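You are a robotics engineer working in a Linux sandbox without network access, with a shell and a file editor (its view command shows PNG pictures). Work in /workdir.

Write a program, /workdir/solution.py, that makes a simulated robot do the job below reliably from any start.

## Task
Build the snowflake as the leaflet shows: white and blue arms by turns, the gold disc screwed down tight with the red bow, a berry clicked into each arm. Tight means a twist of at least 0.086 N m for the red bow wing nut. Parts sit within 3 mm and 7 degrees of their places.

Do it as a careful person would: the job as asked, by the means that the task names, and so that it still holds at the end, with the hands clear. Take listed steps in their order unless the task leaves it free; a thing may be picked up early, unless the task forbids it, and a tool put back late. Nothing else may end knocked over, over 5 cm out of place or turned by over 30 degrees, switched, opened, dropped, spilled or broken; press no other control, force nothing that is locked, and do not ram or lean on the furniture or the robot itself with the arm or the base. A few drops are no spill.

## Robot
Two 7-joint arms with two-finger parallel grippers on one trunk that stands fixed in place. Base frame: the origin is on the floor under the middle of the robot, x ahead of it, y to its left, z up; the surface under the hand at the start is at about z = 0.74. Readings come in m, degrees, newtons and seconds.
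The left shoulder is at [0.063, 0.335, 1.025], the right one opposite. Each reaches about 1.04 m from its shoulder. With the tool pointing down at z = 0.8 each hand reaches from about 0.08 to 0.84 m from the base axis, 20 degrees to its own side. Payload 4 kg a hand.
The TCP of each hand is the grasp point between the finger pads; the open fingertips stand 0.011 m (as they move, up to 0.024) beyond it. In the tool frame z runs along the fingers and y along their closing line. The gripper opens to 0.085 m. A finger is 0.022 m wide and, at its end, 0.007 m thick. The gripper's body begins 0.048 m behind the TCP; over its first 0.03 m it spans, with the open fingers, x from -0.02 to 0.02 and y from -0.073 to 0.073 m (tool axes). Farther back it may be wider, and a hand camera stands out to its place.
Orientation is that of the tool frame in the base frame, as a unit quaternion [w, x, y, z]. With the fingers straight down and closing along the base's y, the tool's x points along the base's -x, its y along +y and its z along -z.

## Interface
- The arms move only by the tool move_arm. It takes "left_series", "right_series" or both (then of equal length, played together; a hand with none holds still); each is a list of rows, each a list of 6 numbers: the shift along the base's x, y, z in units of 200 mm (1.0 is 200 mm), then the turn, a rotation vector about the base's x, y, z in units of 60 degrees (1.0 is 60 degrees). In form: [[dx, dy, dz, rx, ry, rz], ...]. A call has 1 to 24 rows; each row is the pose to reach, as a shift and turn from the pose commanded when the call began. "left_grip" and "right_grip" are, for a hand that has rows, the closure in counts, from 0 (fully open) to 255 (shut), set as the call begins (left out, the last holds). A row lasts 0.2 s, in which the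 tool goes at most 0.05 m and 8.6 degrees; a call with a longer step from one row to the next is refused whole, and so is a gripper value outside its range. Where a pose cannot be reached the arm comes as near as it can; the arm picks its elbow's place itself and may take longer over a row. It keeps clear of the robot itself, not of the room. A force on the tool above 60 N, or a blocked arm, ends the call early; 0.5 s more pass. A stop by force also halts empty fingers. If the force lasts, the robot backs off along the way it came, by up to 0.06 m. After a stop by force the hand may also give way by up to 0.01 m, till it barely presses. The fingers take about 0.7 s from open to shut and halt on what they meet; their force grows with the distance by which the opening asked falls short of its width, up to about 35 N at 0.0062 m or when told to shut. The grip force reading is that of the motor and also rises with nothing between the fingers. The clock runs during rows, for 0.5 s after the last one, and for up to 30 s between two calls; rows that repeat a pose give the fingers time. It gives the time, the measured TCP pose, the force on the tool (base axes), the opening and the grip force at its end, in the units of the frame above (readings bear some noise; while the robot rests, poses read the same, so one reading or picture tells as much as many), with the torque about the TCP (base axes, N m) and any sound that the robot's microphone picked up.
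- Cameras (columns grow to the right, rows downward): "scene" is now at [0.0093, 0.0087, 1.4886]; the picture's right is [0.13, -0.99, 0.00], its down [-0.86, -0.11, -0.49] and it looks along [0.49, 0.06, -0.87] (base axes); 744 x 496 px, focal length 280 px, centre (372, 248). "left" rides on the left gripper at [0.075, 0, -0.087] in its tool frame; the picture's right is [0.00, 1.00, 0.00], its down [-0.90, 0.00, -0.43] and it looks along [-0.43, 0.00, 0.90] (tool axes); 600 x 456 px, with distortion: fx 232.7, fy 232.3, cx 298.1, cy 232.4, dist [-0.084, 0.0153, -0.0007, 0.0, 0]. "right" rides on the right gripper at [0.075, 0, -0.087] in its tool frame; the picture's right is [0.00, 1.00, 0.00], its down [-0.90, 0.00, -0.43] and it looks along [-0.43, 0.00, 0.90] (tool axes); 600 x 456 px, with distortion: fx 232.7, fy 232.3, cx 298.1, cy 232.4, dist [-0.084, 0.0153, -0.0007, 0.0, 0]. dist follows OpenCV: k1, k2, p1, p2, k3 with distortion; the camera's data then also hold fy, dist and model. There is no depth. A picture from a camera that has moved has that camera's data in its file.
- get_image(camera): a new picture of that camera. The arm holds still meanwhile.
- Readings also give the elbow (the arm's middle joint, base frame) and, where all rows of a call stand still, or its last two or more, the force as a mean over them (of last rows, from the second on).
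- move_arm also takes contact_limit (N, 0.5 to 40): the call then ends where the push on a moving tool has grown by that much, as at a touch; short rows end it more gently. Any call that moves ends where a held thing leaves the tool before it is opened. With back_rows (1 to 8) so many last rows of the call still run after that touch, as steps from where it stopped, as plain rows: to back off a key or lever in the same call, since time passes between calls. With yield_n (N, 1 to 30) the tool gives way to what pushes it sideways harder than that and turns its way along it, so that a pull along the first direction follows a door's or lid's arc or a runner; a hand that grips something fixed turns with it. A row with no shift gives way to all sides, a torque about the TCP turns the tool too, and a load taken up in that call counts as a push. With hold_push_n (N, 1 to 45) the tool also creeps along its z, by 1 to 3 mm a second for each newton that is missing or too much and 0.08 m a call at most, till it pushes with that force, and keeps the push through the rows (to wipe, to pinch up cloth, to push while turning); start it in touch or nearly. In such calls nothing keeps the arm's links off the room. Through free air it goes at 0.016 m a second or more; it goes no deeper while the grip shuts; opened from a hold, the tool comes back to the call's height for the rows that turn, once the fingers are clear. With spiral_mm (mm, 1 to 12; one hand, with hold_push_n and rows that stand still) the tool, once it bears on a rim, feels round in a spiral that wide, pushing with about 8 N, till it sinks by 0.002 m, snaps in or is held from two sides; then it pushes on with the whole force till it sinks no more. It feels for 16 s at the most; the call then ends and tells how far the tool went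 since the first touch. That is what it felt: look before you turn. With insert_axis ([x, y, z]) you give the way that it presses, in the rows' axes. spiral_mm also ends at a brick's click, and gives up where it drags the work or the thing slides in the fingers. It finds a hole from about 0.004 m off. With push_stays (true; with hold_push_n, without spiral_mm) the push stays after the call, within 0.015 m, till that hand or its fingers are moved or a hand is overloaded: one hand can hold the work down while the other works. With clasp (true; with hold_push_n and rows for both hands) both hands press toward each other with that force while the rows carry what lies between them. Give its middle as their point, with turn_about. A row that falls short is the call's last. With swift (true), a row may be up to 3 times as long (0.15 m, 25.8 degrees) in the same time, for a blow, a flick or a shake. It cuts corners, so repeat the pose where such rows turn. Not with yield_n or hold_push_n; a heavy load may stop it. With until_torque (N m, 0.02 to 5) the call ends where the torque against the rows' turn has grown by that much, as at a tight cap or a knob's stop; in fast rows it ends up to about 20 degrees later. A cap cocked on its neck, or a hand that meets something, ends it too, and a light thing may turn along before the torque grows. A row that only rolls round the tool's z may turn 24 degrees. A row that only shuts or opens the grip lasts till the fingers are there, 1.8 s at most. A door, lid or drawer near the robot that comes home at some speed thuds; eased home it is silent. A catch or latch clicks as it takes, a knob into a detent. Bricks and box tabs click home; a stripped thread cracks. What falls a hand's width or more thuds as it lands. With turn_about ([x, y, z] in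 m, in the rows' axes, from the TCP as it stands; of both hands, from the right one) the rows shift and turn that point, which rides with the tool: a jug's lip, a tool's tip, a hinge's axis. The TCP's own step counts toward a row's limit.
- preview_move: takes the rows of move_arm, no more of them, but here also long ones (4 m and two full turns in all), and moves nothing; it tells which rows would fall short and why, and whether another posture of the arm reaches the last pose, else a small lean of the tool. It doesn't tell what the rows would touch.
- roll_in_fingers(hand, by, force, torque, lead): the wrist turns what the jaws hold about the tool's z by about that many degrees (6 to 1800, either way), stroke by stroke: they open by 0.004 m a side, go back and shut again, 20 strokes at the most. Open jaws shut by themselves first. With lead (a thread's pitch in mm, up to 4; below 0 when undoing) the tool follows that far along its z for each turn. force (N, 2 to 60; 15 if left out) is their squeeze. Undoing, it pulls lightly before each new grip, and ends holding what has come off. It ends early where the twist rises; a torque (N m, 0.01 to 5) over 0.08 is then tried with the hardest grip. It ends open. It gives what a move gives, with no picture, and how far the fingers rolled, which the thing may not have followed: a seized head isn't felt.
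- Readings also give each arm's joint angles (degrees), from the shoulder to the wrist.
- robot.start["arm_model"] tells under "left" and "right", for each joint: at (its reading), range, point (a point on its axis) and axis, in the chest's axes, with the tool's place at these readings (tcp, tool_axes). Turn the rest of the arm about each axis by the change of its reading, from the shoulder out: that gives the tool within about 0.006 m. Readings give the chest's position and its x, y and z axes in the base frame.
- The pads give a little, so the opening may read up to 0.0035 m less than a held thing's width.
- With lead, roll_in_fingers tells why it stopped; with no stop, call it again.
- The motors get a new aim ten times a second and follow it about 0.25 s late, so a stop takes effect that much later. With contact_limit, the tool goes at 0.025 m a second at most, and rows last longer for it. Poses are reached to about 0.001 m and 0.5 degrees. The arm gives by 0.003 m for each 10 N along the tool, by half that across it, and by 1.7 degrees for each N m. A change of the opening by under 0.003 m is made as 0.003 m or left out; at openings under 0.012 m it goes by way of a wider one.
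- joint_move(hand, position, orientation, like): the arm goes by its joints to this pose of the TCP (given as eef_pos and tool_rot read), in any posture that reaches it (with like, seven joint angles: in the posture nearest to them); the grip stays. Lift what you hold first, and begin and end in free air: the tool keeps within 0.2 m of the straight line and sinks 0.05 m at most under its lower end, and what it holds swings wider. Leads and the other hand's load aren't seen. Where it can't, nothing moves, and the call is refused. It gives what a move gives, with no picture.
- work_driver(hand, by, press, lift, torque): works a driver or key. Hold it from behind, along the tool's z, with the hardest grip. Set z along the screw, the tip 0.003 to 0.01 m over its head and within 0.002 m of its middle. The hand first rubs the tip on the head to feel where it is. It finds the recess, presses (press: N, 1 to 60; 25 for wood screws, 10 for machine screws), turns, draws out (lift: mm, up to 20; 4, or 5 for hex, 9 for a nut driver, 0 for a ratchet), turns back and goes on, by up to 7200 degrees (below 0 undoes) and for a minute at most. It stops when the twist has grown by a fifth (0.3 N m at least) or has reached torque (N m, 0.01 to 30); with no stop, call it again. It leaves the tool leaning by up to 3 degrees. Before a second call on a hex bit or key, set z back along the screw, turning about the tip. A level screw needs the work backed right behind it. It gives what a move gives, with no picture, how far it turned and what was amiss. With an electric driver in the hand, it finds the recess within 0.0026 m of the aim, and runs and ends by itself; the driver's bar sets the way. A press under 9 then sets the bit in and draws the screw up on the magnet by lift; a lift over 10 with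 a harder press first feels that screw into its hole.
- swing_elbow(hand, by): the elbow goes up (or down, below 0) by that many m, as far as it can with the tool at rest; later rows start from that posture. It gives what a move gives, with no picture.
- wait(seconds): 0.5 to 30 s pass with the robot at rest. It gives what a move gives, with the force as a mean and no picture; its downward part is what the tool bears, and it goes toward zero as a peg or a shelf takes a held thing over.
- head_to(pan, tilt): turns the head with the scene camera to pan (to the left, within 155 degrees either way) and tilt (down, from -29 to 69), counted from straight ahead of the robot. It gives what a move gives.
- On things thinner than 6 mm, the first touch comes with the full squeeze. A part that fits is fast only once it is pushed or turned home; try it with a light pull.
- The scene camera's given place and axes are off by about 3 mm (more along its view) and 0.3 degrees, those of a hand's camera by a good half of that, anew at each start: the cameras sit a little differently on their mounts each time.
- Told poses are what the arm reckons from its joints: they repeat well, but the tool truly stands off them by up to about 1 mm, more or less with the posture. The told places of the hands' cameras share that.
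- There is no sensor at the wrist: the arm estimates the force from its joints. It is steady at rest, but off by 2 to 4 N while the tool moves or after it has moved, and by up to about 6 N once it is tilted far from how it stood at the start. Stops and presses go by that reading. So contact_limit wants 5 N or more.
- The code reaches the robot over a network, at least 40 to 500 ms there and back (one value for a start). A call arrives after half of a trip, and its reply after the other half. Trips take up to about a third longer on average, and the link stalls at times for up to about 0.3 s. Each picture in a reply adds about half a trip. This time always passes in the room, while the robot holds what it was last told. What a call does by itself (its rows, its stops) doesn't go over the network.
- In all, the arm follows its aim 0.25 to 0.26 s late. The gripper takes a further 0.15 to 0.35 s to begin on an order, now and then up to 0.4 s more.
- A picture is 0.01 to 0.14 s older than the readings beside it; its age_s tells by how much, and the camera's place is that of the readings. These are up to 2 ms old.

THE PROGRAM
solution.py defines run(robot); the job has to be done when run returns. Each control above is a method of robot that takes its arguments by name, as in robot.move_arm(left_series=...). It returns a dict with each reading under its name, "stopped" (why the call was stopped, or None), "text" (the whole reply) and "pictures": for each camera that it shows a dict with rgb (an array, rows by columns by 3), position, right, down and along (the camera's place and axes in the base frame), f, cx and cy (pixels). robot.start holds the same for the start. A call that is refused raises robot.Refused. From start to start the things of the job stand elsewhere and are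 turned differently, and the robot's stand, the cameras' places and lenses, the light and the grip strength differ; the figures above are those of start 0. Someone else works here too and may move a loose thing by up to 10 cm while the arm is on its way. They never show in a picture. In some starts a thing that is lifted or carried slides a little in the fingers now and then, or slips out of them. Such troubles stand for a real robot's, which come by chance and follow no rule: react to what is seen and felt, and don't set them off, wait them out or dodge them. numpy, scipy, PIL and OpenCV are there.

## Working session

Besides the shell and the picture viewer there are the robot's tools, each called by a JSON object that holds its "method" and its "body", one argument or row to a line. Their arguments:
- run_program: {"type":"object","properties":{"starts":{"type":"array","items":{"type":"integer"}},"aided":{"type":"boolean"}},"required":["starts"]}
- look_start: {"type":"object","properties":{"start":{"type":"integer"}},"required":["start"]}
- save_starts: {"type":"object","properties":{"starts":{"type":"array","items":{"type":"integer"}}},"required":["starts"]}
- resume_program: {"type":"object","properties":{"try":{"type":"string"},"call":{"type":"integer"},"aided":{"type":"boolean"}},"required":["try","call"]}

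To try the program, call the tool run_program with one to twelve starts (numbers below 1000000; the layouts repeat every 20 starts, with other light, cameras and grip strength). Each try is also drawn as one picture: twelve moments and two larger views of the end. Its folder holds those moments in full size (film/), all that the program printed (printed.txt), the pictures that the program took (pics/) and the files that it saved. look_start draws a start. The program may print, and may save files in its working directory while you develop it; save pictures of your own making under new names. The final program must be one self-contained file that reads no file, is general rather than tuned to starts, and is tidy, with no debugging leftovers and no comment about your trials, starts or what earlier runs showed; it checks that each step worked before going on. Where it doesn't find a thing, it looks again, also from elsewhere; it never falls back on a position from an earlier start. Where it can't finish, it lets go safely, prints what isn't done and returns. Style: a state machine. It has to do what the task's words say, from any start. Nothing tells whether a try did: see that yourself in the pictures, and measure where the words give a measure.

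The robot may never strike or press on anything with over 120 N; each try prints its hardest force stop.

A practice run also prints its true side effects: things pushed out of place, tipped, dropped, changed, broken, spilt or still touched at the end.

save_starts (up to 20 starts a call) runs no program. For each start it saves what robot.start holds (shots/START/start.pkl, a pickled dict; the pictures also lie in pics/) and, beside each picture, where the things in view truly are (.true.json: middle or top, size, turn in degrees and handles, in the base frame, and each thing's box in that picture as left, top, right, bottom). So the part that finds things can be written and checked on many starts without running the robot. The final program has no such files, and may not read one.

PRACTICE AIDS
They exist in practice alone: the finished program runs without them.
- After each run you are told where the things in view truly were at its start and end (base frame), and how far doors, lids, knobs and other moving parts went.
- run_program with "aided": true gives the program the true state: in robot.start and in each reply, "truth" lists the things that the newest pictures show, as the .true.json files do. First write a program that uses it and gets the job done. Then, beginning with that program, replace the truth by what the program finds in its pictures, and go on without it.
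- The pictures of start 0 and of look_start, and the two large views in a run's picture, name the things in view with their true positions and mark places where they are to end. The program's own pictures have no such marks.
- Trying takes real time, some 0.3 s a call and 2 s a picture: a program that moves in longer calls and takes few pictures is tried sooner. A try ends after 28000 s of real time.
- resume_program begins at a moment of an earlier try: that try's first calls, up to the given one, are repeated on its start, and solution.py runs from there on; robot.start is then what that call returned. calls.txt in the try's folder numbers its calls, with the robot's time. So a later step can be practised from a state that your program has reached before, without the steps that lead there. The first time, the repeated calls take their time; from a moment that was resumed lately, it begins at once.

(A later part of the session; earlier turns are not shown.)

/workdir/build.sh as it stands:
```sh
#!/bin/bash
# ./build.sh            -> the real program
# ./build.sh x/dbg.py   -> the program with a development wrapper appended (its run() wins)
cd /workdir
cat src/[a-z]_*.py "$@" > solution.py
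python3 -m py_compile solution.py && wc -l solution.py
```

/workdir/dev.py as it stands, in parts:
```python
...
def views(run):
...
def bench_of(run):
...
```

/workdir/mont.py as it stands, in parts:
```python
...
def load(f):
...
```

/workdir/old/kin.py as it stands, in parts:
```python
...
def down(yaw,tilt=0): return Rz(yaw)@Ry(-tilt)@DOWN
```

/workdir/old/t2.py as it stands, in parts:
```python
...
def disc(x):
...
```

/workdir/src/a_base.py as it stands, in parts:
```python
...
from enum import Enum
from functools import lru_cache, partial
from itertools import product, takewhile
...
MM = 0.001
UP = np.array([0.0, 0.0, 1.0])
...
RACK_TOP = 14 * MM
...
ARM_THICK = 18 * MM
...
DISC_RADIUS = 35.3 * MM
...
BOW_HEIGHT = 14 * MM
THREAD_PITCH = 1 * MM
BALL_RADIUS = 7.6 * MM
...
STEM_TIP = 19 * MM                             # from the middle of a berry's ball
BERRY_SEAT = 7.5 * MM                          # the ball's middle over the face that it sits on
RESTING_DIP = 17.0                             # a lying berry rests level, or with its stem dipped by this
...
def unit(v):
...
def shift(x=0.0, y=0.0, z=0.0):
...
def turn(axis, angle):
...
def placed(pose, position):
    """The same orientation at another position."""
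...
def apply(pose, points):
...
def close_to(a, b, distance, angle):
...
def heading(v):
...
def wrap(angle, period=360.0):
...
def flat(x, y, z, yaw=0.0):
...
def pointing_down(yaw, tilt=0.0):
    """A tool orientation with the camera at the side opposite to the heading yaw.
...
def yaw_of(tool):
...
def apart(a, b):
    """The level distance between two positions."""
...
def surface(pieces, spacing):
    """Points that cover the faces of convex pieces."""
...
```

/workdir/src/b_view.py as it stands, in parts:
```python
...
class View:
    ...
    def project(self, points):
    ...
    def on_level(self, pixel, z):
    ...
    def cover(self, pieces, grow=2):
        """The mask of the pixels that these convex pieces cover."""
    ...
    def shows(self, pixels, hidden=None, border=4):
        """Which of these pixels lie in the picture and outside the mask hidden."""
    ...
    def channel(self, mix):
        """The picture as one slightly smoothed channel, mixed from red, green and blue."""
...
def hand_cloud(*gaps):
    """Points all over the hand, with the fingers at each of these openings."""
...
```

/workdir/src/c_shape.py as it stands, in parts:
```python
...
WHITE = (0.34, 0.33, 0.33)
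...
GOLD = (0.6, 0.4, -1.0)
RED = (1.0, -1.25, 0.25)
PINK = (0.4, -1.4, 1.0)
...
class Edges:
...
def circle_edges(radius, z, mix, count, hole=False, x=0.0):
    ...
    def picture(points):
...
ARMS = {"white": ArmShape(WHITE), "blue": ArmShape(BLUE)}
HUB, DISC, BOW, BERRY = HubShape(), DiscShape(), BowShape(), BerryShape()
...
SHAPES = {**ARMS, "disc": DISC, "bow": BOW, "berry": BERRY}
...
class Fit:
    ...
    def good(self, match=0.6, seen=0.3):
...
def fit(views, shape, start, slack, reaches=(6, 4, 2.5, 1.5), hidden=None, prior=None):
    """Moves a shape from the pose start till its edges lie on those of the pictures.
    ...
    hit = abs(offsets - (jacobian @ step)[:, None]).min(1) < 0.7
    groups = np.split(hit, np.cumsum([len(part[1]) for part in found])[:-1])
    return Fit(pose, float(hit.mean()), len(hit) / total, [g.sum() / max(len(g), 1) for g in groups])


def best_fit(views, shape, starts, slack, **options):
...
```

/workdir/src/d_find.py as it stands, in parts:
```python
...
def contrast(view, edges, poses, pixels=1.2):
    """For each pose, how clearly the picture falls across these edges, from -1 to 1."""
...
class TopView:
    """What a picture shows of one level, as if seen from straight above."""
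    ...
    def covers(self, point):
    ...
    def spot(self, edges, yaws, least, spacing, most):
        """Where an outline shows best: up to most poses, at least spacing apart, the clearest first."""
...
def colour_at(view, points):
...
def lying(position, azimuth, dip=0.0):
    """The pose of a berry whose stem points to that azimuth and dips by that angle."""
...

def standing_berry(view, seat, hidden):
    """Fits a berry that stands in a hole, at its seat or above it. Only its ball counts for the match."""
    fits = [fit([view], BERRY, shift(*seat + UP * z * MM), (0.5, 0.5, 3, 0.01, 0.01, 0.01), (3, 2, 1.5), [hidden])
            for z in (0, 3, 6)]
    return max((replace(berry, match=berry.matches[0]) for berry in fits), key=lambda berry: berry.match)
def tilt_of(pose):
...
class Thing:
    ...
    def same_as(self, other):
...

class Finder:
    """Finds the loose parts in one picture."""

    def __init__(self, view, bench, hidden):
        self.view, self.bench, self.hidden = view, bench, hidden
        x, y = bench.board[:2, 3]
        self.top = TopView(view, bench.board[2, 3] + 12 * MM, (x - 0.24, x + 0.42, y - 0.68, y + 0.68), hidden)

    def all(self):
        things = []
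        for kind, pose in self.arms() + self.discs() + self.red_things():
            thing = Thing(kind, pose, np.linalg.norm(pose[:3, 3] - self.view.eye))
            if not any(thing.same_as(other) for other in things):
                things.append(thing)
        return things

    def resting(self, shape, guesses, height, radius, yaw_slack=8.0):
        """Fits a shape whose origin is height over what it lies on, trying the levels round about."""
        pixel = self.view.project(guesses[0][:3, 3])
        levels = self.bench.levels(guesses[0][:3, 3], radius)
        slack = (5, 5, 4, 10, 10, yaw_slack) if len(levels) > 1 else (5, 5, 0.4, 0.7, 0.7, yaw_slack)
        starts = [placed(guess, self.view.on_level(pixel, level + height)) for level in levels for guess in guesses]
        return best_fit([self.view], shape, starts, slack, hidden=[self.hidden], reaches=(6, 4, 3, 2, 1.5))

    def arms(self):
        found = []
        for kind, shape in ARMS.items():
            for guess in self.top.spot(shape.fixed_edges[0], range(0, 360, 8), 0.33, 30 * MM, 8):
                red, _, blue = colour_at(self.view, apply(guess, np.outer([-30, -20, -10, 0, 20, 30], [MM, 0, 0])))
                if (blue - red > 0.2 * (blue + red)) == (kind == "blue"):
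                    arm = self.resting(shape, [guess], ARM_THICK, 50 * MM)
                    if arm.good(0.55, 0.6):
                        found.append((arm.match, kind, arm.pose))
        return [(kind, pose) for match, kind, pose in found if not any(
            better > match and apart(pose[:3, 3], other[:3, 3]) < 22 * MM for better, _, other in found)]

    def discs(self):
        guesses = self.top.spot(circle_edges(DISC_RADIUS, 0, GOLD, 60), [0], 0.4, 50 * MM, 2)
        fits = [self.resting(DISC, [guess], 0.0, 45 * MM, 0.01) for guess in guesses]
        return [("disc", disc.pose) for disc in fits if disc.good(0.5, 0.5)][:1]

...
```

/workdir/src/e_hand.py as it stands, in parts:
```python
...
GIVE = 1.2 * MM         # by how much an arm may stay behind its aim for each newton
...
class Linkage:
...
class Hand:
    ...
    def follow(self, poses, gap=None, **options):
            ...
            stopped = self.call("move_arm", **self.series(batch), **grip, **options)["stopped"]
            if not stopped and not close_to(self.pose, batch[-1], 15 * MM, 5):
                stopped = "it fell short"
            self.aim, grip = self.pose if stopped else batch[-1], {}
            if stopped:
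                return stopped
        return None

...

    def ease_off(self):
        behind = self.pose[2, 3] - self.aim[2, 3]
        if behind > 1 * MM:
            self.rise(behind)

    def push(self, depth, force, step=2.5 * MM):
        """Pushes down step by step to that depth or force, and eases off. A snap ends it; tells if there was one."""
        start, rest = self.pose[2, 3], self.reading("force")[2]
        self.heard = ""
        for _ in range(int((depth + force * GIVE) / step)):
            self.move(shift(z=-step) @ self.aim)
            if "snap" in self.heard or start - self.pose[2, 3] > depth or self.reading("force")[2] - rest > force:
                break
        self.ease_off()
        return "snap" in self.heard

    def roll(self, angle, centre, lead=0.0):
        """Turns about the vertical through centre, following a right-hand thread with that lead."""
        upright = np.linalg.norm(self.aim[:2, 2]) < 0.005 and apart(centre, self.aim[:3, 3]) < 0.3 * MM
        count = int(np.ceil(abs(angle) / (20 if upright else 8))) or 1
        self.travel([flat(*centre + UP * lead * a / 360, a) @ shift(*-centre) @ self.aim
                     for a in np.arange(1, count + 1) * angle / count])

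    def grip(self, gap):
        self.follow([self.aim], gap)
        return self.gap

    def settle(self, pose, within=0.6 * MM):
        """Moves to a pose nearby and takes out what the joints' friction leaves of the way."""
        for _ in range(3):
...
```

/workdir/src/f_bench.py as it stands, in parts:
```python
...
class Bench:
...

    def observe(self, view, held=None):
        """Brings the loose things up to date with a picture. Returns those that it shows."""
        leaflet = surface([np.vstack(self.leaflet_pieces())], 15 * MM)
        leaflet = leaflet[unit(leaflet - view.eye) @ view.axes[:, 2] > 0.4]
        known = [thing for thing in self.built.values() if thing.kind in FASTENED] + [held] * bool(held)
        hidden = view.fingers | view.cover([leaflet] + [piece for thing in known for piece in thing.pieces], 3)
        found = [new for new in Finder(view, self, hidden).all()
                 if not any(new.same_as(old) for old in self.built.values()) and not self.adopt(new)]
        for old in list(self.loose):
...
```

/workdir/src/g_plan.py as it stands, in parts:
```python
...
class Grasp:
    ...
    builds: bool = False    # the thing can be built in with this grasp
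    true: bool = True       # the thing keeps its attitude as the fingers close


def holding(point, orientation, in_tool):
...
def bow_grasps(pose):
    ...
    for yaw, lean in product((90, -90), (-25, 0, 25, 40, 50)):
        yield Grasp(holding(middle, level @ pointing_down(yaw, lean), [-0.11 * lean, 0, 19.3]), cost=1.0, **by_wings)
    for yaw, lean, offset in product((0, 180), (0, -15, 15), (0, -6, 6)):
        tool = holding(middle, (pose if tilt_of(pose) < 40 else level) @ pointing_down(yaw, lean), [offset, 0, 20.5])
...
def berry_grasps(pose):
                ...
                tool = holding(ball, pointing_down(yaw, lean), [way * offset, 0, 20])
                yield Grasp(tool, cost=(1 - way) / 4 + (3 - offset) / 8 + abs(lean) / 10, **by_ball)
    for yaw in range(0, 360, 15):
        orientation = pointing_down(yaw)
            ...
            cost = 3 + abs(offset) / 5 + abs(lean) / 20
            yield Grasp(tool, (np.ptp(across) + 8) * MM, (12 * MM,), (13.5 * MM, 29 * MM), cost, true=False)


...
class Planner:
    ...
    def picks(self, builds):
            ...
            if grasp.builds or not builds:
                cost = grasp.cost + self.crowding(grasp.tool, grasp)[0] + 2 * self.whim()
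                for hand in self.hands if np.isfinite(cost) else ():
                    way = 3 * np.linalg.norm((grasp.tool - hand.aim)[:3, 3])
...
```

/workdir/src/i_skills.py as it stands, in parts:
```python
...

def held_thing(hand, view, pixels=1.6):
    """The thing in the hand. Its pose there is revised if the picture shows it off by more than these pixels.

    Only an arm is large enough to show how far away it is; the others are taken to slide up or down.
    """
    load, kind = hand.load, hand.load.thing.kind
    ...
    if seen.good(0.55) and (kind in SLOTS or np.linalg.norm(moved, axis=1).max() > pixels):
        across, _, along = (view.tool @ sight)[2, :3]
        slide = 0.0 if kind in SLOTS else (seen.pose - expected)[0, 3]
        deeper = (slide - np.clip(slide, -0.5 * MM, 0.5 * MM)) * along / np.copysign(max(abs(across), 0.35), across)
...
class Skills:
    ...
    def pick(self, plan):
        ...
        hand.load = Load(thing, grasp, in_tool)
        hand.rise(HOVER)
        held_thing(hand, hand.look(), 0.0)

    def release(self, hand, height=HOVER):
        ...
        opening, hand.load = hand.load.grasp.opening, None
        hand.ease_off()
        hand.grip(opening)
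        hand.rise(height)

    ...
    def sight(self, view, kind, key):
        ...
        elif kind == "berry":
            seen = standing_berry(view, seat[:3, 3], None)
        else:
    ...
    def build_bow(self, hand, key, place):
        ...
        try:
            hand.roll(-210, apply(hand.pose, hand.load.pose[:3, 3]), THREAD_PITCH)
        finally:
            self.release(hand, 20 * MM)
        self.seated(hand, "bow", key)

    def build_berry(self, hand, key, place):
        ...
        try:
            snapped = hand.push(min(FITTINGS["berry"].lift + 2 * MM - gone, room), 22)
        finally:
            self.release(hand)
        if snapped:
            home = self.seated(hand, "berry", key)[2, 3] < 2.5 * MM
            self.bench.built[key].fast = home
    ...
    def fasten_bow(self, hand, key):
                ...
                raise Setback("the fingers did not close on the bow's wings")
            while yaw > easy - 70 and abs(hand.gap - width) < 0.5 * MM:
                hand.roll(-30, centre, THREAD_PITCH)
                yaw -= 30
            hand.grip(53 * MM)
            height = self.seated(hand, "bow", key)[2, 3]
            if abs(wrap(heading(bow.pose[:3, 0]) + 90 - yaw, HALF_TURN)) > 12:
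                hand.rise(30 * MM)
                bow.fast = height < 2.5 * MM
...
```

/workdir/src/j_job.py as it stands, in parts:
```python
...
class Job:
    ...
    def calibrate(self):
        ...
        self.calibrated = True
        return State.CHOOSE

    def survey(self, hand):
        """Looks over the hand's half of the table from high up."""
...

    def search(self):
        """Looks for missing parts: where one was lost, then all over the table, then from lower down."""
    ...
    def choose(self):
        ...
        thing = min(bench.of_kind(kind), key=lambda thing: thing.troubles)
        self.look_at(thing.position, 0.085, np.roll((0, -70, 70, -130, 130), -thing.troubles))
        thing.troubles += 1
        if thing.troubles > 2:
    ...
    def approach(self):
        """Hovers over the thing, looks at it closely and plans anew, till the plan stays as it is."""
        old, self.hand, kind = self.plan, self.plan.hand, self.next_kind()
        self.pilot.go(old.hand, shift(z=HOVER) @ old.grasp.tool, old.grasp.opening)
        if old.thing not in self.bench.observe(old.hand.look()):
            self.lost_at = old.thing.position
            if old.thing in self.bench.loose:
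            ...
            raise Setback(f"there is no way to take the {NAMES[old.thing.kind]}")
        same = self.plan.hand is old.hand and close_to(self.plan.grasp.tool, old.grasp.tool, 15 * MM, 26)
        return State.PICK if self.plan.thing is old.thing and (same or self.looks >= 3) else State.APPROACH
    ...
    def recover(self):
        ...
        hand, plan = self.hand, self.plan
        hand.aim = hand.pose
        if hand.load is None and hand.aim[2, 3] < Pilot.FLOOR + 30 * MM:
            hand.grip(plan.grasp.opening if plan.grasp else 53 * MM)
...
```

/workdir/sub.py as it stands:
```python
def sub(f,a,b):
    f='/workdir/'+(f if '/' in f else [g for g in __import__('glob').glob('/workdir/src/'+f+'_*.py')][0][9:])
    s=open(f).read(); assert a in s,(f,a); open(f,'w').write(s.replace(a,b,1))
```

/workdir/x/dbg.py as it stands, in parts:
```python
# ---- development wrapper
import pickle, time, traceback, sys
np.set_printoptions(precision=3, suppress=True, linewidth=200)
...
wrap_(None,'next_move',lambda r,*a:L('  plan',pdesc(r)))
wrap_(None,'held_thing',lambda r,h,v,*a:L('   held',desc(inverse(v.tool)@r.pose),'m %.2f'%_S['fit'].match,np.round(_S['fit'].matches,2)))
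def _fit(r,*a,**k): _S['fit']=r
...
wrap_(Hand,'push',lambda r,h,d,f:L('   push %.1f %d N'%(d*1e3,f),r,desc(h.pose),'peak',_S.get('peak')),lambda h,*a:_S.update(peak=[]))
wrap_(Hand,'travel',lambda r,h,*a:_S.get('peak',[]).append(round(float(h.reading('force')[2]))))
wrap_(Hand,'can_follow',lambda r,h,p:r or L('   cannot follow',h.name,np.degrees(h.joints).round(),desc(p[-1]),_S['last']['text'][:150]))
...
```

```bash
cd /workdir && cat > x/p2.py <<'EOF'
import sys; sys.path.insert(0,'/workdir')
from sub import sub
# ---- hand
sub('e','''            if not stopped and not close_to(self.pose, batch[-1], 15 * MM, 5):
                stopped = "it fell short"
''','')
sub('e','''        if stopped:
            raise Setback(f"the {self.name} hand was stopped: {stopped}")
''','''        if stopped or not close_to(self.pose, self.aim, 15 * MM, 5):
            raise Setback(f"the {self.name} hand fell short: {stopped or 'its pose was not reached'}")
''')
s=open('src/e_hand.py').read()
a=s.index('    def ease_off(self):'); b=s.index('    def grip(self, gap):')
s=s[:a]+'''    def ease_off(self):
        """Takes the aim back to where the hand is, so that it presses no more."""
        if not close_to(self.pose, self.aim, 1.5 * MM, 2):
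            self.follow(line(self.aim, self.pose, 0.015))

    def push(self, depth, force, step=2.5 * MM):
        """Pushes down step by step to that depth or force, and eases off. A snap ends it; tells if there was one.

        Under load the arm also yields to a side, which would jam a peg, so each step takes that out.
        """
        start, rest = self.pose, self.reading("force")[2]
        self.heard = ""
        for _ in range(int((depth + force * GIVE) / step)):
            x, y, gone = (start - self.pose)[:3, 3]
            if "snap" in self.heard or gone > depth or self.reading("force")[2] - rest > force:
                break
            if self.follow([shift(x, y, -step) @ self.aim]):
                break
        self.ease_off()
        return "snap" in self.heard

    def roll(self, angle, centre, lead=0.0):
        """Turns about the vertical through centre, along a right-hand thread. Returns why it was stopped, or None."""
        upright = np.linalg.norm(self.aim[:2, 2]) < 0.005 and apart(centre, self.aim[:3, 3]) < 0.3 * MM
        count = int(np.ceil(abs(angle) / (20 if upright else 8))) or 1
        return self.follow([flat(*centre + UP * lead * a / 360, a) @ shift(*-centre) @ self.aim
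                            for a in np.arange(1, count + 1) * angle / count])

'''+s[b:]
open('src/e_hand.py','w').write(s)

# ---- finder
s=open('src/d_find.py').read()
a=s.index('class Finder:')
s=s[:a]+'''class Finder:
    """Finds the loose parts in a picture. With a second one from another side, it is sure of heights and tilts."""
    HEIGHTS = {"white": ARM_THICK, "blue": ARM_THICK, "disc": 0.0}      # of their origins over what they lie on

    def __init__(self, bench, views, hidden):
        self.bench, self.views, self.hidden = bench, views, hidden
        self.view = views[0]

    @cached_property
    def top(self):
        x, y, z = self.bench.board[:3, 3]
        return TopView(self.view, z + 12 * MM, (x - 0.24, x + 0.42, y - 0.68, y + 0.68), self.hidden[0])

    def all(self):
        things = []
        for kind, pose in self.arms() + self.discs() + self.red_things():
            thing = Thing(kind, pose, np.linalg.norm(pose[:3, 3] - self.view.eye))
            if not any(thing.same_as(other) for other in things):
                things.append(thing)
        return things

    def again(self, thing):
        """Fits a thing whose pose is roughly known."""
        yaw = heading(thing.pose[:3, 0])
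        if thing.kind == "berry":
            return self.berry(self.view.project(thing.position))
        if thing.kind == "bow":
            return self.bow(apply(thing.pose, [0, 0, BOW_HEIGHT / 2]), yaw)
        return self.resting(thing.kind, [flat(*thing.position, yaw), thing.pose], self.HEIGHTS[thing.kind])

    def resting(self, kind, guesses, height):
        """Fits a part whose origin is height over one of the levels round about. Near a step it may also lean."""
        pixel, spin_slack = self.view.project(guesses[0][:3, 3]), 0.01 if kind == "disc" else 8.0
        levels = self.bench.levels(guesses[0][:3, 3], 25 * MM if kind == "bow" else 50 * MM)
        starts = [placed(guess, self.view.on_level(pixel, level + height)) for guess in guesses for level in levels]
        options = dict(hidden=self.hidden, reaches=(6, 4, 3, 2, 1.5))
        level = best_fit(self.views, SHAPES[kind], starts[:len(levels)], (5, 5, 0.4, 0.7, 0.7, spin_slack), **options)
        if len(levels) == 1 and len(self.views) == 1:
            return level
        leaning = best_fit(self.views, SHAPES[kind], starts, (5, 5, 4, 10, 10, spin_slack), **options)
        return leaning if leaning.match > level.match + 0.04 else level

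    def arms(self):
        found = []
        for kind, shape in ARMS.items():
            for guess in self.top.spot(shape.fixed_edges[0], range(0, 360, 8), 0.33, 30 * MM, 8):
                red, _, blue = colour_at(self.view, apply(guess, np.outer([-30, -20, -10, 0, 20, 30], [MM, 0, 0])))
                if (blue - red > 0.2 * (blue + red)) == (kind == "blue"):
                    arm = self.resting(kind, [guess], ARM_THICK)
                    if arm.good(0.55, 0.6):
                        found.append((arm.match, kind, arm.pose))
        return [(kind, pose) for match, kind, pose in found if not any(
            better > match and apart(pose[:3, 3], other[:3, 3]) < 22 * MM for better, _, other in found)]

    def discs(self):
        guesses = self.top.spot(circle_edges(DISC_RADIUS, 0, GOLD, 60), [0], 0.4, 50 * MM, 2)
        fits = [self.resting("disc", [guess], 0.0) for guess in guesses]
        return [("disc", disc.pose) for disc in fits if disc.good(0.5, 0.5)][:1]

    def red_things(self):
        view, level = self.view, self.top.points[0, 0, 2]
        red, glare = view.channel(RED), view.channel(PINK)
        mask = (red > 22) & ((red > 0.4 * view.channel(WHITE)) | (glare > 12)) & (self.hidden[0] == 0)
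        count, labels = cv2.connectedComponents(mask.astype(np.uint8))
        found = []
        for label in range(1, count):
            pixels = np.argwhere(labels == label)[:, ::-1]
            middle = view.on_level(pixels.mean(0), level)
            radius = BALL_RADIUS * view.focal[0] / ((middle - view.eye) @ view.axes[:, 2])
            balls = len(pixels) / (np.pi * radius ** 2) * (unit(middle - view.eye) @ view.axes[:, 2])
            if not 0.35 < balls < 7 or not self.top.covers(middle):
                continue
            if balls > 1.6:
                spread = np.cov(np.array([view.on_level(p, level)[:2] for p in pixels[::len(pixels) // 60 + 1]]).T)
                bow = self.bow(middle, heading(np.linalg.eigh(spread)[1][:, 1]))
                if bow.good(0.55, 0.6):
                    found.append(("bow", bow.pose))
                    pixels = pixels[view.shows(pixels, view.cover(Thing("bow", bow.pose).pieces))]
            found += [("berry", berry.pose) for berry in map(self.berry, self.ball_centres(pixels, radius))
                      if berry.good(0.5, 0.5)]
        return found

    def ball_centres(self, pixels, radius):
        """The middles of the round patches of that radius that make up a blob."""
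        mask = np.zeros_like(self.hidden[0])
        mask[pixels[:, 1], pixels[:, 0]] = 1
        depth = cv2.GaussianBlur(cv2.distanceTransform(mask, cv2.DIST_L2, 5), (0, 0), radius / 5)
        centres = []
        while depth.max() > 0.45 * radius:
            centres.append(cv2.minMaxLoc(depth)[3])
            cv2.circle(depth, centres[-1], int(1.6 * radius), 0, -1)
        return centres

    def bow(self, middle, yaw):
        """The bow on its foot, on a side or on its head."""
        fits = []
        for roll, handicap in ((0, 0.0), (90, 0.03), (-90, 0.03), (180, 0.06)):
            pose = flat(*middle, yaw) @ turn("x", roll) @ shift(z=-BOW_HEIGHT / 2)
            bow = self.resting("bow", [pose], pose[2, 3] - middle[2] + BOW_HEIGHT / 2)
            fits.append((bow.match - handicap, bow))
        return max(fits, key=lambda option: option[0])[1]

    def berry(self, pixel):
        """A berry that stands in the rack or in an arm, or lies or stands on one of the levels round about.

        The match that is returned is that of its ball.
        """
        view, bench, fits = self.view, self.bench, []
        options = dict(reaches=(3, 2, 1.5), hidden=self.hidden)
        in_rack = view.on_level(pixel, bench.board[2, 3] + RACK_TOP + BERRY_SEAT)
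        if bench.over_rack(in_rack):
            berry = fit(self.views, BERRY, shift(*in_rack), (3, 3, 0.3, 0.01, 0.01, 0.01), **options)
            fits.append((berry.matches[0] + 0.7, berry))
        for seat in bench.berry_seats().values():
            if apart(view.on_level(pixel, seat[2] + 4 * MM), seat) < 8 * MM:
                berry = standing_berry(self.views, seat, self.hidden)
                fits.append((berry.match + 0.7, berry))
        for level in bench.levels(in_rack, 20 * MM):
            ball = view.on_level(pixel, level + STEM_TIP)
            if level in bench.levels(ball, 1 * MM):
                berry = fit(self.views, BERRY, shift(*ball), (3, 3, 0.4, 0.01, 0.01, 0.01), **options)
                fits.append((berry.matches[0] + 0.5, berry))
            ball = view.on_level(pixel, level + BALL_RADIUS)
            for dip, handicap in ((0, 0.0), (RESTING_DIP, 0.0), (-35, 0.25)) * (level in bench.levels(ball, 3 * MM)):
                poses = [lying(ball, azimuth, dip) for azimuth in range(0, 360, 8)]
                scores = np.mean([contrast(each, BERRY.flanks, poses) for each in self.views], 0)
                berry = fit(self.views, BERRY, poses[scores.argmax()], (3, 3, 0.4, 2, 2, 10), **options)
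                fits.append((sum(berry.matches) + 0.2 * scores.max() - handicap, berry))
        best = max(fits, key=lambda option: option[0], default=(0, Fit(np.eye(4), 0, 0, [0, 0])))[1]
        return replace(best, match=best.matches[0])
'''
open('src/d_find.py','w').write(s)
sub('d','''def standing_berry(view, seat, hidden):''','''def standing_berry(views, seat, hidden=None):''')
sub('d','''    fits = [fit([view], BERRY, shift(*seat + UP * z * MM), (0.5, 0.5, 3, 0.01, 0.01, 0.01), (3, 2, 1.5), [hidden])
            for z in (0, 3, 6)]''','''    fits = [fit(views, BERRY, shift(*seat + UP * z * MM), (0.5, 0.5, 3, 0.01, 0.01, 0.01), (3, 2, 1.5), hidden)
            for z in (0, 3, 6, 9)]''')
sub('i','''standing_berry(view, seat[:3, 3], None)''','''standing_berry([view], seat[:3, 3])''')
sub('a','from functools import lru_cache, partial','from functools import cached_property, lru_cache, partial')
sub('c','''    groups = np.split(hit, np.cumsum([len(part[1]) for part in found])[:-1])
    return Fit(pose, float(hit.mean()), len(hit) / total, [g.sum() / max(len(g), 1) for g in groups])
''','''    count = len(found) // len(views)
    group = np.repeat(np.arange(len(found)) % count, [len(part[1]) for part in found])
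    matches = np.bincount(group, hit, count) / np.maximum(np.bincount(group, minlength=count), 1)
    return Fit(pose, float(hit.mean()), len(hit) / total, list(matches))
''')
# ---- bench
sub('f','''    def observe(self, view, held=None):
        """Brings the loose things up to date with a picture. Returns those that it shows."""
        leaflet = surface([np.vstack(self.leaflet_pieces())], 15 * MM)
        leaflet = leaflet[unit(leaflet - view.eye) @ view.axes[:, 2] > 0.4]
        known = [thing for thing in self.built.values() if thing.kind in FASTENED] + [held] * bool(held)
        hidden = view.fingers | view.cover([leaflet] + [piece for thing in known for piece in thing.pieces], 3)
        found = [new for new in Finder(view, self, hidden).all()
''','''    def hidden(self, view, held=None):
        """The mask of where a picture is not searched: the fingers, the leaflet, what is held or fastened."""
        leaflet = surface([np.vstack(self.leaflet_pieces())], 15 * MM)
        leaflet = leaflet[unit(leaflet - view.eye) @ view.axes[:, 2] > 0.4]
        known = [thing for thing in self.built.values() if thing.kind in FASTENED] + [held] * bool(held)
        return view.fingers | view.cover([leaflet] + [piece for thing in known for piece in thing.pieces], 3)

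    def revise(self, thing, views):
        """Measures a loose thing in pictures from different sides."""
        seen = Finder(self, views, [self.hidden(view) for view in views]).again(thing)
        if seen.good(0.5, 0.4):
            thing.pose = seen.pose

    def observe(self, view, held=None):
        """Brings the loose things up to date with a picture. Returns those that it shows."""
        hidden = self.hidden(view, held)
        found = [new for new in Finder(self, [view], [hidden]).all()
''')
# ---- plan
sub('g','''    true: bool = True       # the thing keeps its attitude as the fingers close
''','''    true: bool = True       # the thing keeps its attitude as the fingers close
    reserve: float = 0.0    # by how much the hand may stay higher, where it has no room
''')
sub('g','''        yield Grasp(holding(middle, level @ pointing_down(yaw, lean), [-0.11 * lean, 0, 19.3]), cost=1.0, **by_wings)
''','''        tool = holding(middle, level @ pointing_down(yaw, lean), [-0.11 * lean, 0, 19.3])
        yield Grasp(tool, cost=1.0, reserve=7 * MM, **by_wings)
''')
sub('g','''                yield Grasp(tool, cost=(1 - way) / 4 + (3 - offset) / 8 + abs(lean) / 10, **by_ball)
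''','''                yield Grasp(tool, cost=(1 - way) / 4 + (3 - offset) / 8 + abs(lean) / 10, reserve=7 * MM, **by_ball)
''')
sub('g','''            yield Grasp(tool, (np.ptp(across) + 8) * MM, (12 * MM,), (13.5 * MM, 29 * MM), cost, true=False)
''','''            opening = (np.ptp(across) + 8) * MM
            yield Grasp(tool, opening, (12 * MM,), (13.5 * MM, 29 * MM), cost, true=False, reserve=6 * MM)
''')
sub('g','''                cost = grasp.cost + self.crowding(grasp.tool, grasp)[0] + 2 * self.whim()
''','''                crowding, higher = self.crowding(grasp.tool, grasp, grasp.reserve)
                grasp.tool = shift(z=higher) @ grasp.tool
                cost = grasp.cost + crowding + (higher / (2 * MM)) ** 3 + 2 * self.whim()
''')
# ---- skills
sub('i','''def held_thing(hand, view, pixels=1.6):''','''def held_thing(hand, view, pixels=1.6, way=UP):''')
sub('i','''    Only an arm is large enough to show how far away it is; the others are taken to slide up or down.
''','''    Only an arm is large enough to show how far away it is; the others are taken to have slid along way.
''')
sub('i','''        across, _, along = (view.tool @ sight)[2, :3]
''','''        across, _, along = way @ (view.tool @ sight)[:3, :3]
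''')
sub('i','''        hand.rise(HOVER)
        held_thing(hand, hand.look(), 0.0)
''','''        if thing.kind in FASTENED:
            held_thing(hand, hand.look(), 0.0, way=np.cross(UP, tool[:3, 1]))
        hand.rise(HOVER)
        held_thing(hand, hand.look(), 0.0)
''')
sub('i','''        try:
            hand.roll(-210, apply(hand.pose, hand.load.pose[:3, 3]), THREAD_PITCH)
        finally:
            self.release(hand, 20 * MM)
''','''        hand.roll(-210, apply(hand.pose, hand.load.pose[:3, 3]), THREAD_PITCH)
        self.release(hand, 20 * MM)
''')
sub('i','''        try:
            snapped = hand.push(min(FITTINGS["berry"].lift + 2 * MM - gone, room), 22)
        finally:
            self.release(hand)
''','''        snapped = hand.push(min(FITTINGS["berry"].lift + 2 * MM - gone, room), 22)
        self.release(hand)
''')
sub('i','''            while yaw > easy - 70 and abs(hand.gap - width) < 0.5 * MM:
                hand.roll(-30, centre, THREAD_PITCH)
                yaw -= 30
            hand.grip(53 * MM)
            height = self.seated(hand, "bow", key)[2, 3]
            if abs(wrap(heading(bow.pose[:3, 0]) + 90 - yaw, HALF_TURN)) > 12:
''','''            for _ in np.arange(yaw, easy - 70, -30):
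                if hand.roll(-30, centre, THREAD_PITCH) or abs(hand.gap - width) > 0.5 * MM:
                    break
            hand.grip(53 * MM)
            height = self.seated(hand, "bow", key)[2, 3]
            if abs(wrap(heading(bow.pose[:3, 0]) + 90 - yaw_of(hand.aim), HALF_TURN)) > 12:
''')
# ---- job
sub('j','''    def search(self):''','''    def examine(self, thing, view):
        """Adds a second picture of a thing to one just taken, with the hand rolled to a side."""
        hand, relief = self.hand, self.bench.relief(Pilot.MARGIN)
        asides = [hand.aim @ turn("z", angle) for angle in (55, -55)]
        asides = [pose for pose in asides if relief.room(apply(pose, hand_cloud(hand.gap))) > Pilot.MARGIN]
        for pose in sorted(asides, key=lambda pose: hand.strain(pose) + hand.path_strain(line(hand.aim, pose))):
            if self.pilot.fly(hand, pose, None):
                return self.bench.revise(thing, [view, hand.look()])

    def search(self):''')
sub('j','''        self.look_at(thing.position, 0.085, np.roll((0, -70, 70, -130, 130), -thing.troubles))
''','''        view = self.look_at(thing.position, 0.085, np.roll((0, -70, 70, -130, 130), -thing.troubles))
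        if view and thing in bench.loose:
            self.examine(thing, view)
''')
sub('j','''        """Hovers over the thing, looks at it closely and plans anew, till the plan stays as it is."""''','''        """Hovers over the thing, looks at it closely and plans anew, till the plan stays much as it is."""''')
sub('j','''        if old.thing not in self.bench.observe(old.hand.look()):
''','''        view = old.hand.look()
        if old.thing not in self.bench.observe(view):
''')
sub('j','''            return State.CHOOSE
        things = [old.thing]''','''            return State.CHOOSE
        self.examine(old.thing, view)
        things = [old.thing]''')
sub('j','''close_to(self.plan.grasp.tool, old.grasp.tool, 15 * MM, 26)''','''close_to(self.plan.grasp.tool, old.grasp.tool, 25 * MM, 85)''')
sub('j','''        hand.aim = hand.pose
        if hand.load is None''','''        hand.ease_off()
        hand.aim = hand.pose
        if hand.load is None''')
s=open('x/dbg.py').read()
s=s.replace("""wrap_(Hand,'travel',lambda r,h,*a:""","""wrap_(Bench,'revise',lambda r,b,t,v:L('   revised',t.kind,desc(t.pose),'t%.0f'%tilt_of(t.pose),'m %.2f'%_S['again'].match,np.round(_S['again'].matches,2)))
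wrap_(Finder,'again',lambda r,*a:_S.update(again=r))
wrap_(Hand,'follow',lambda r,h,*a,**k:""")
s=s.replace("lambda r,h,v,*a:L('   held'","lambda r,h,v,*a,**k:L('   held'")
s=s.replace("import pickle, time, traceback, sys","import pickle, time, traceback, sys, warnings; warnings.simplefilter('ignore')")
open('x/dbg.py','w').write(s)
EOF
python3 x/p2.py && ./build.sh x/dbg.py && awk 'length>120' src/*.py
cat > x/t21.py <<'EOF'
from dev import *
def test(run,pairs,near):
    V=views(run); B=bench_of(run)
    for i,j in pairs:
        B.loose=[]; t0=time.time(); ts=[t for t in B.observe(V[i]) if apart(t.position,near)<.03]; t1=time.time()
        if not ts: print(i,'none'); continue
        t=ts[0]; s=desc(t.pose); f=Finder(B,[V[i],V[j]],[B.hidden(V[i]),B.hidden(V[j])]).again(t)
        print(i,j,t.kind,s,'t%.0f'%tilt_of(t.pose),'->',desc(f.pose),'t%.0f'%tilt_of(f.pose),'mid',(middle(Thing(t.kind,f.pose))*1e3).round(1),'m %.2f'%f.match,np.round(f.matches,2),'cpu %.1f %.1f'%(t1-t0,time.time()-t1))
test('025_start65',[(65,71),(71,65),(64,71),(68,71),(69,71),(70,68),(73,71)],[.389,-.317])
test('025_start63',[(60,61),(61,62),(62,64),(66,68),(70,68),(72,68)],[.44,-.428])
test('025_start65',[(152,153),(153,152),(154,152),(156,152),(157,152),(158,165),(161,165),(164,165),(166,165)],[.432,.214])
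EOF
./py x/t21.py
```

```text
2214 solution.py
65 71 bow [ 388.77 -317.57  746.18] rv[-140.95    1.48  -15.41] t15 -> [ 389.76 -315.63  746.18] rv[-150.17   12.13  -20.37] t24 mid [ 389.8 -318.4  752.6] m 0.64 [0.64] cpu 0.8 0.6
71 65 bow [ 388.32 -317.25  743.78] rv[-151.34   10.75  -18.61] t21 -> [ 388.51 -315.41  746.83] rv[-151.54   11.32  -24.6 ] t27 mid [ 388.8 -318.6  753.1] m 0.69 [0.69] cpu 0.7 0.6
64 71 bow [ 389.47 -316.07  744.72] rv[-151.31    9.31  -17.46] t20 -> [ 388.87 -315.75  746.31] rv[-150.48   10.21  -16.65] t19 mid [ 388.8 -318.1  752.9] m 0.82 [0.82] cpu 0.6 0.6
68 71 bow [ 387.77 -317.96  745.37] rv[-142.45    1.07  -16.61] t17 -> [ 388.68 -316.46  745.24] rv[-151.42   10.74  -19.25] t22 mid [ 388.7 -319.1  751.7] m 0.89 [0.89] cpu 0.5 0.6
69 71 bow [ 389.2  -315.26  741.94] rv[-149.45    9.27  -15.83] t18 -> [ 388.68 -316.51  745.53] rv[-150.47   12.25  -17.2 ] t21 mid [ 388.5 -319.   752.1] m 0.88 [0.88] cpu 1.2 0.9
70 68 bow [ 389.16 -315.58  741.06] rv[-149.42    7.04  -14.7 ] t16 -> [ 388.76 -316.21  744.82] rv[-151.16   10.7   -19.23] t22 mid [ 388.8 -318.8  751.3] m 0.88 [0.88] cpu 1.1 0.7
73 71 bow [ 389.34 -317.38  743.42] rv[-150.74   11.86  -15.86] t20 -> [ 388.51 -316.57  745.15] rv[-151.06   11.36  -18.96] t22 mid [ 388.5 -319.2  751.6] m 0.97 [0.97] cpu 0.6 0.6
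60 61 bow [ 440.66 -427.69  740.  ] rv[-155.02    0.24   -0.26] t0 -> [ 440.41 -427.5   739.65] rv[-154.86   -0.08   -0.19] t0 mid [ 440.4 -427.5  746.7] m 0.93 [0.93] cpu 0.6 0.5
61 62 bow [ 440.34 -427.7   740.02] rv[-154.79   -0.23   -0.07] t0 -> [ 440.39 -427.35  739.35] rv[-154.84   -0.06    0.15] t0 mid [ 440.4 -427.3  746.3] m 0.87 [0.87] cpu 0.6 0.6
62 64 bow [ 440.57 -427.08  739.83] rv[-154.79    0.28   -0.12] t0 -> [ 440.32 -427.37  739.2 ] rv[-154.66    0.1    -0.3 ] t0 mid [ 440.3 -427.4  746.2] m 0.85 [0.85] cpu 0.8 0.7
66 68 bow [ 440.01 -427.1   739.91] rv[-154.87    0.01    0.14] t0 -> [ 440.22 -427.33  739.3 ] rv[-155.01   -0.11    0.28] t0 mid [ 440.2 -427.3  746.3] m 0.87 [0.87] cpu 0.7 0.8
70 68 bow [ 440.46 -427.61  740.  ] rv[-154.43   -0.13   -0.13] t0 -> [ 440.47 -427.3   739.52] rv[-154.95    0.27   -0.04] t0 mid [ 440.4 -427.3  746.5] m 0.83 [0.83] cpu 0.7 0.7
72 68 bow [ 439.47 -426.12  741.7 ] rv[-154.32   -0.85   -7.14] t7 -> [ 440.31 -427.1   739.54] rv[-154.59    0.29    0.14] t0 mid [ 440.3 -427.1  746.5] m 0.74 [0.74] cpu 1.0 0.8
152 153 berry [432.74 214.68 768.01] rv[-0. -0.  0.] t0 -> [432.99 214.84 767.51] rv[-0.  0.  0.] t0 mid [433.  214.8 761.8] m 1.00 [1. 1.] cpu 0.5 0.1
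153 152 berry [433.31 214.67 767.99] rv[ 0.  0. -0.] t0 -> [432.99 214.84 767.51] rv[-0.  0.  0.] t0 mid [433.  214.8 761.8] m 1.00 [1. 1.] cpu 2.3 0.2
154 152 berry [433.34 214.45 768.03] rv[0. 0. 0.] t0 -> [432.99 214.75 767.47] rv[ 0. -0.  0.] t0 mid [433.  214.8 761.8] m 1.00 [1. 1.] cpu 2.2 0.2
156 152 berry [433.37 214.52 768.03] rv[ 0. -0.  0.] t0 -> [433.01 214.73 767.47] rv[-0. -0.  0.] t0 mid [433.  214.7 761.8] m 1.00 [1. 1.] cpu 2.3 0.2
157 152 berry [432.07 213.82 768.  ] rv[-0.  0. -0.] t0 -> [432.01 213.87 768.15] rv[ 0.  0. -0.] t0 mid [432.  213.9 762.4] m 0.72 [0.72 0.63] cpu 2.3 0.2
158 165 berry [431.69 213.74 768.02] rv[-0.  0.  0.] t0 -> [432.   213.76 767.43] rv[-0.  0.  0.] t0 mid [432.  213.8 761.7] m 1.00 [1. 1.] cpu 2.0 0.2
161 165 berry [432.02 214.08 768.01] rv[ 0.  0. -0.] t0 -> [432.15 214.05 767.73] rv[ 0.  0. -0.] t0 mid [432.1 214.  762. ] m 1.00 [1. 1.] cpu 1.8 0.2
164 165 berry [432.02 214.09 768.02] rv[ 0.  0. -0.] t0 -> [432.17 214.08 767.71] rv[ 0.  0. -0.] t0 mid [432.2 214.1 762. ] m 1.00 [1. 1.] cpu 2.0 0.2
166 165 berry [432.19 213.97 768.03] rv[-0.  0.  0.] t0 -> [432.23 214.05 767.92] rv[-0.  0. -0.] t0 mid [432.2 214.1 762.2] m 1.00 [1. 0.] cpu 2.7 0.2
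```

```bash
cd /workdir && ls && wc -l src/*.py && cat build.sh && cat sm.sh && cat lg.sh
```

```text
__pycache__
build.sh
dev.py
lg.sh
meas.py
mont.py
o.png
old
pics
py
runs
shots
sm.sh
solution.py
src
start0
sub.py
v
vis.py
x
   168 src/a_base.py
   121 src/b_view.py
   306 src/c_shape.py
   253 src/d_find.py
   236 src/e_hand.py
   181 src/f_bench.py
   272 src/g_plan.py
    64 src/h_pilot.py
   271 src/i_skills.py
   278 src/j_job.py
  2150 total
#!/bin/bash
# ./build.sh            -> the real program
# ./build.sh x/dbg.py   -> the program with a development wrapper appended (its run() wins)
cd /workdir
cat src/[a-z]_*.py "$@" > solution.py
python3 -m py_compile solution.py && wc -l solution.py
#!/bin/bash
# one line per pick: what was planned, how it went
python3 - "$@" <<'P'
import sys,re,glob
for run in sys.argv[1:]:
    print('==',run); plan=''; out=[]; looks=0
    for l in open(glob.glob(f'/workdir/runs/{run}*')[0]+'/log.txt'):
        l=re.sub(r'\s+',' ',l).replace('[ ','[').strip(); t=l.split(' ')[0]
        m=re.search(r'plan (\w+) \[(.*?)\] ypr\[(.*?)\] d\S+ (\w+) cost (\S+) g(\S+) key (.*?) tool .*? ypr\[(.*?)\] place \[(.*?)\]',l)
        r=lambda s:','.join(str(round(float(x))) for x in s.split()[:2])
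        if m: plan=f"{m[1][:3]}@{r(m[2])} {m[4][0]} c{m[5]} g{m[6]} t{r(m[8]).split(',')[1]} ->{m[7][-2] if m[7]!='None' else 'LAY'+r(m[9])}"
        if ' PICK' in l: out.append(f'\n{t[:-2]} {plan}')
        if ' FASTEN' in l: out.append(f'\n{t[:-2]} FASTEN')
        for w in ('SEARCH','INSPECT','swing','repose','cannot','ADOPT'):
            if ' '+w in l: out.append(w)
        if '**' in l: out.append(l[l.index('**'):][:90])
        m=re.search(r'push \S+ \d+ N (\w+) .* peak \[(.*)\]',l)
        if m: out.append(f"push {m[1]} {max(map(int,m[2].split(',')))}N")
    print(' '.join(out))
P
#!/bin/bash
# lg.sh run t0 t1 [grep -v pattern]
awk -v a=$2 -v b=$3 '$1>=a && $1<=b' /workdir/runs/$1*/log.txt | grep -v "${4:-flew\|CHOOSE}" | sed -e 's/  */ /g' -e 's/stopped in row [0-9]* ([a-z]* hand): the force on the tool changed.*far along[^h]*/CONTACT /' -e 's/\[ /[/g' | cut -c1-${W:-210}
```

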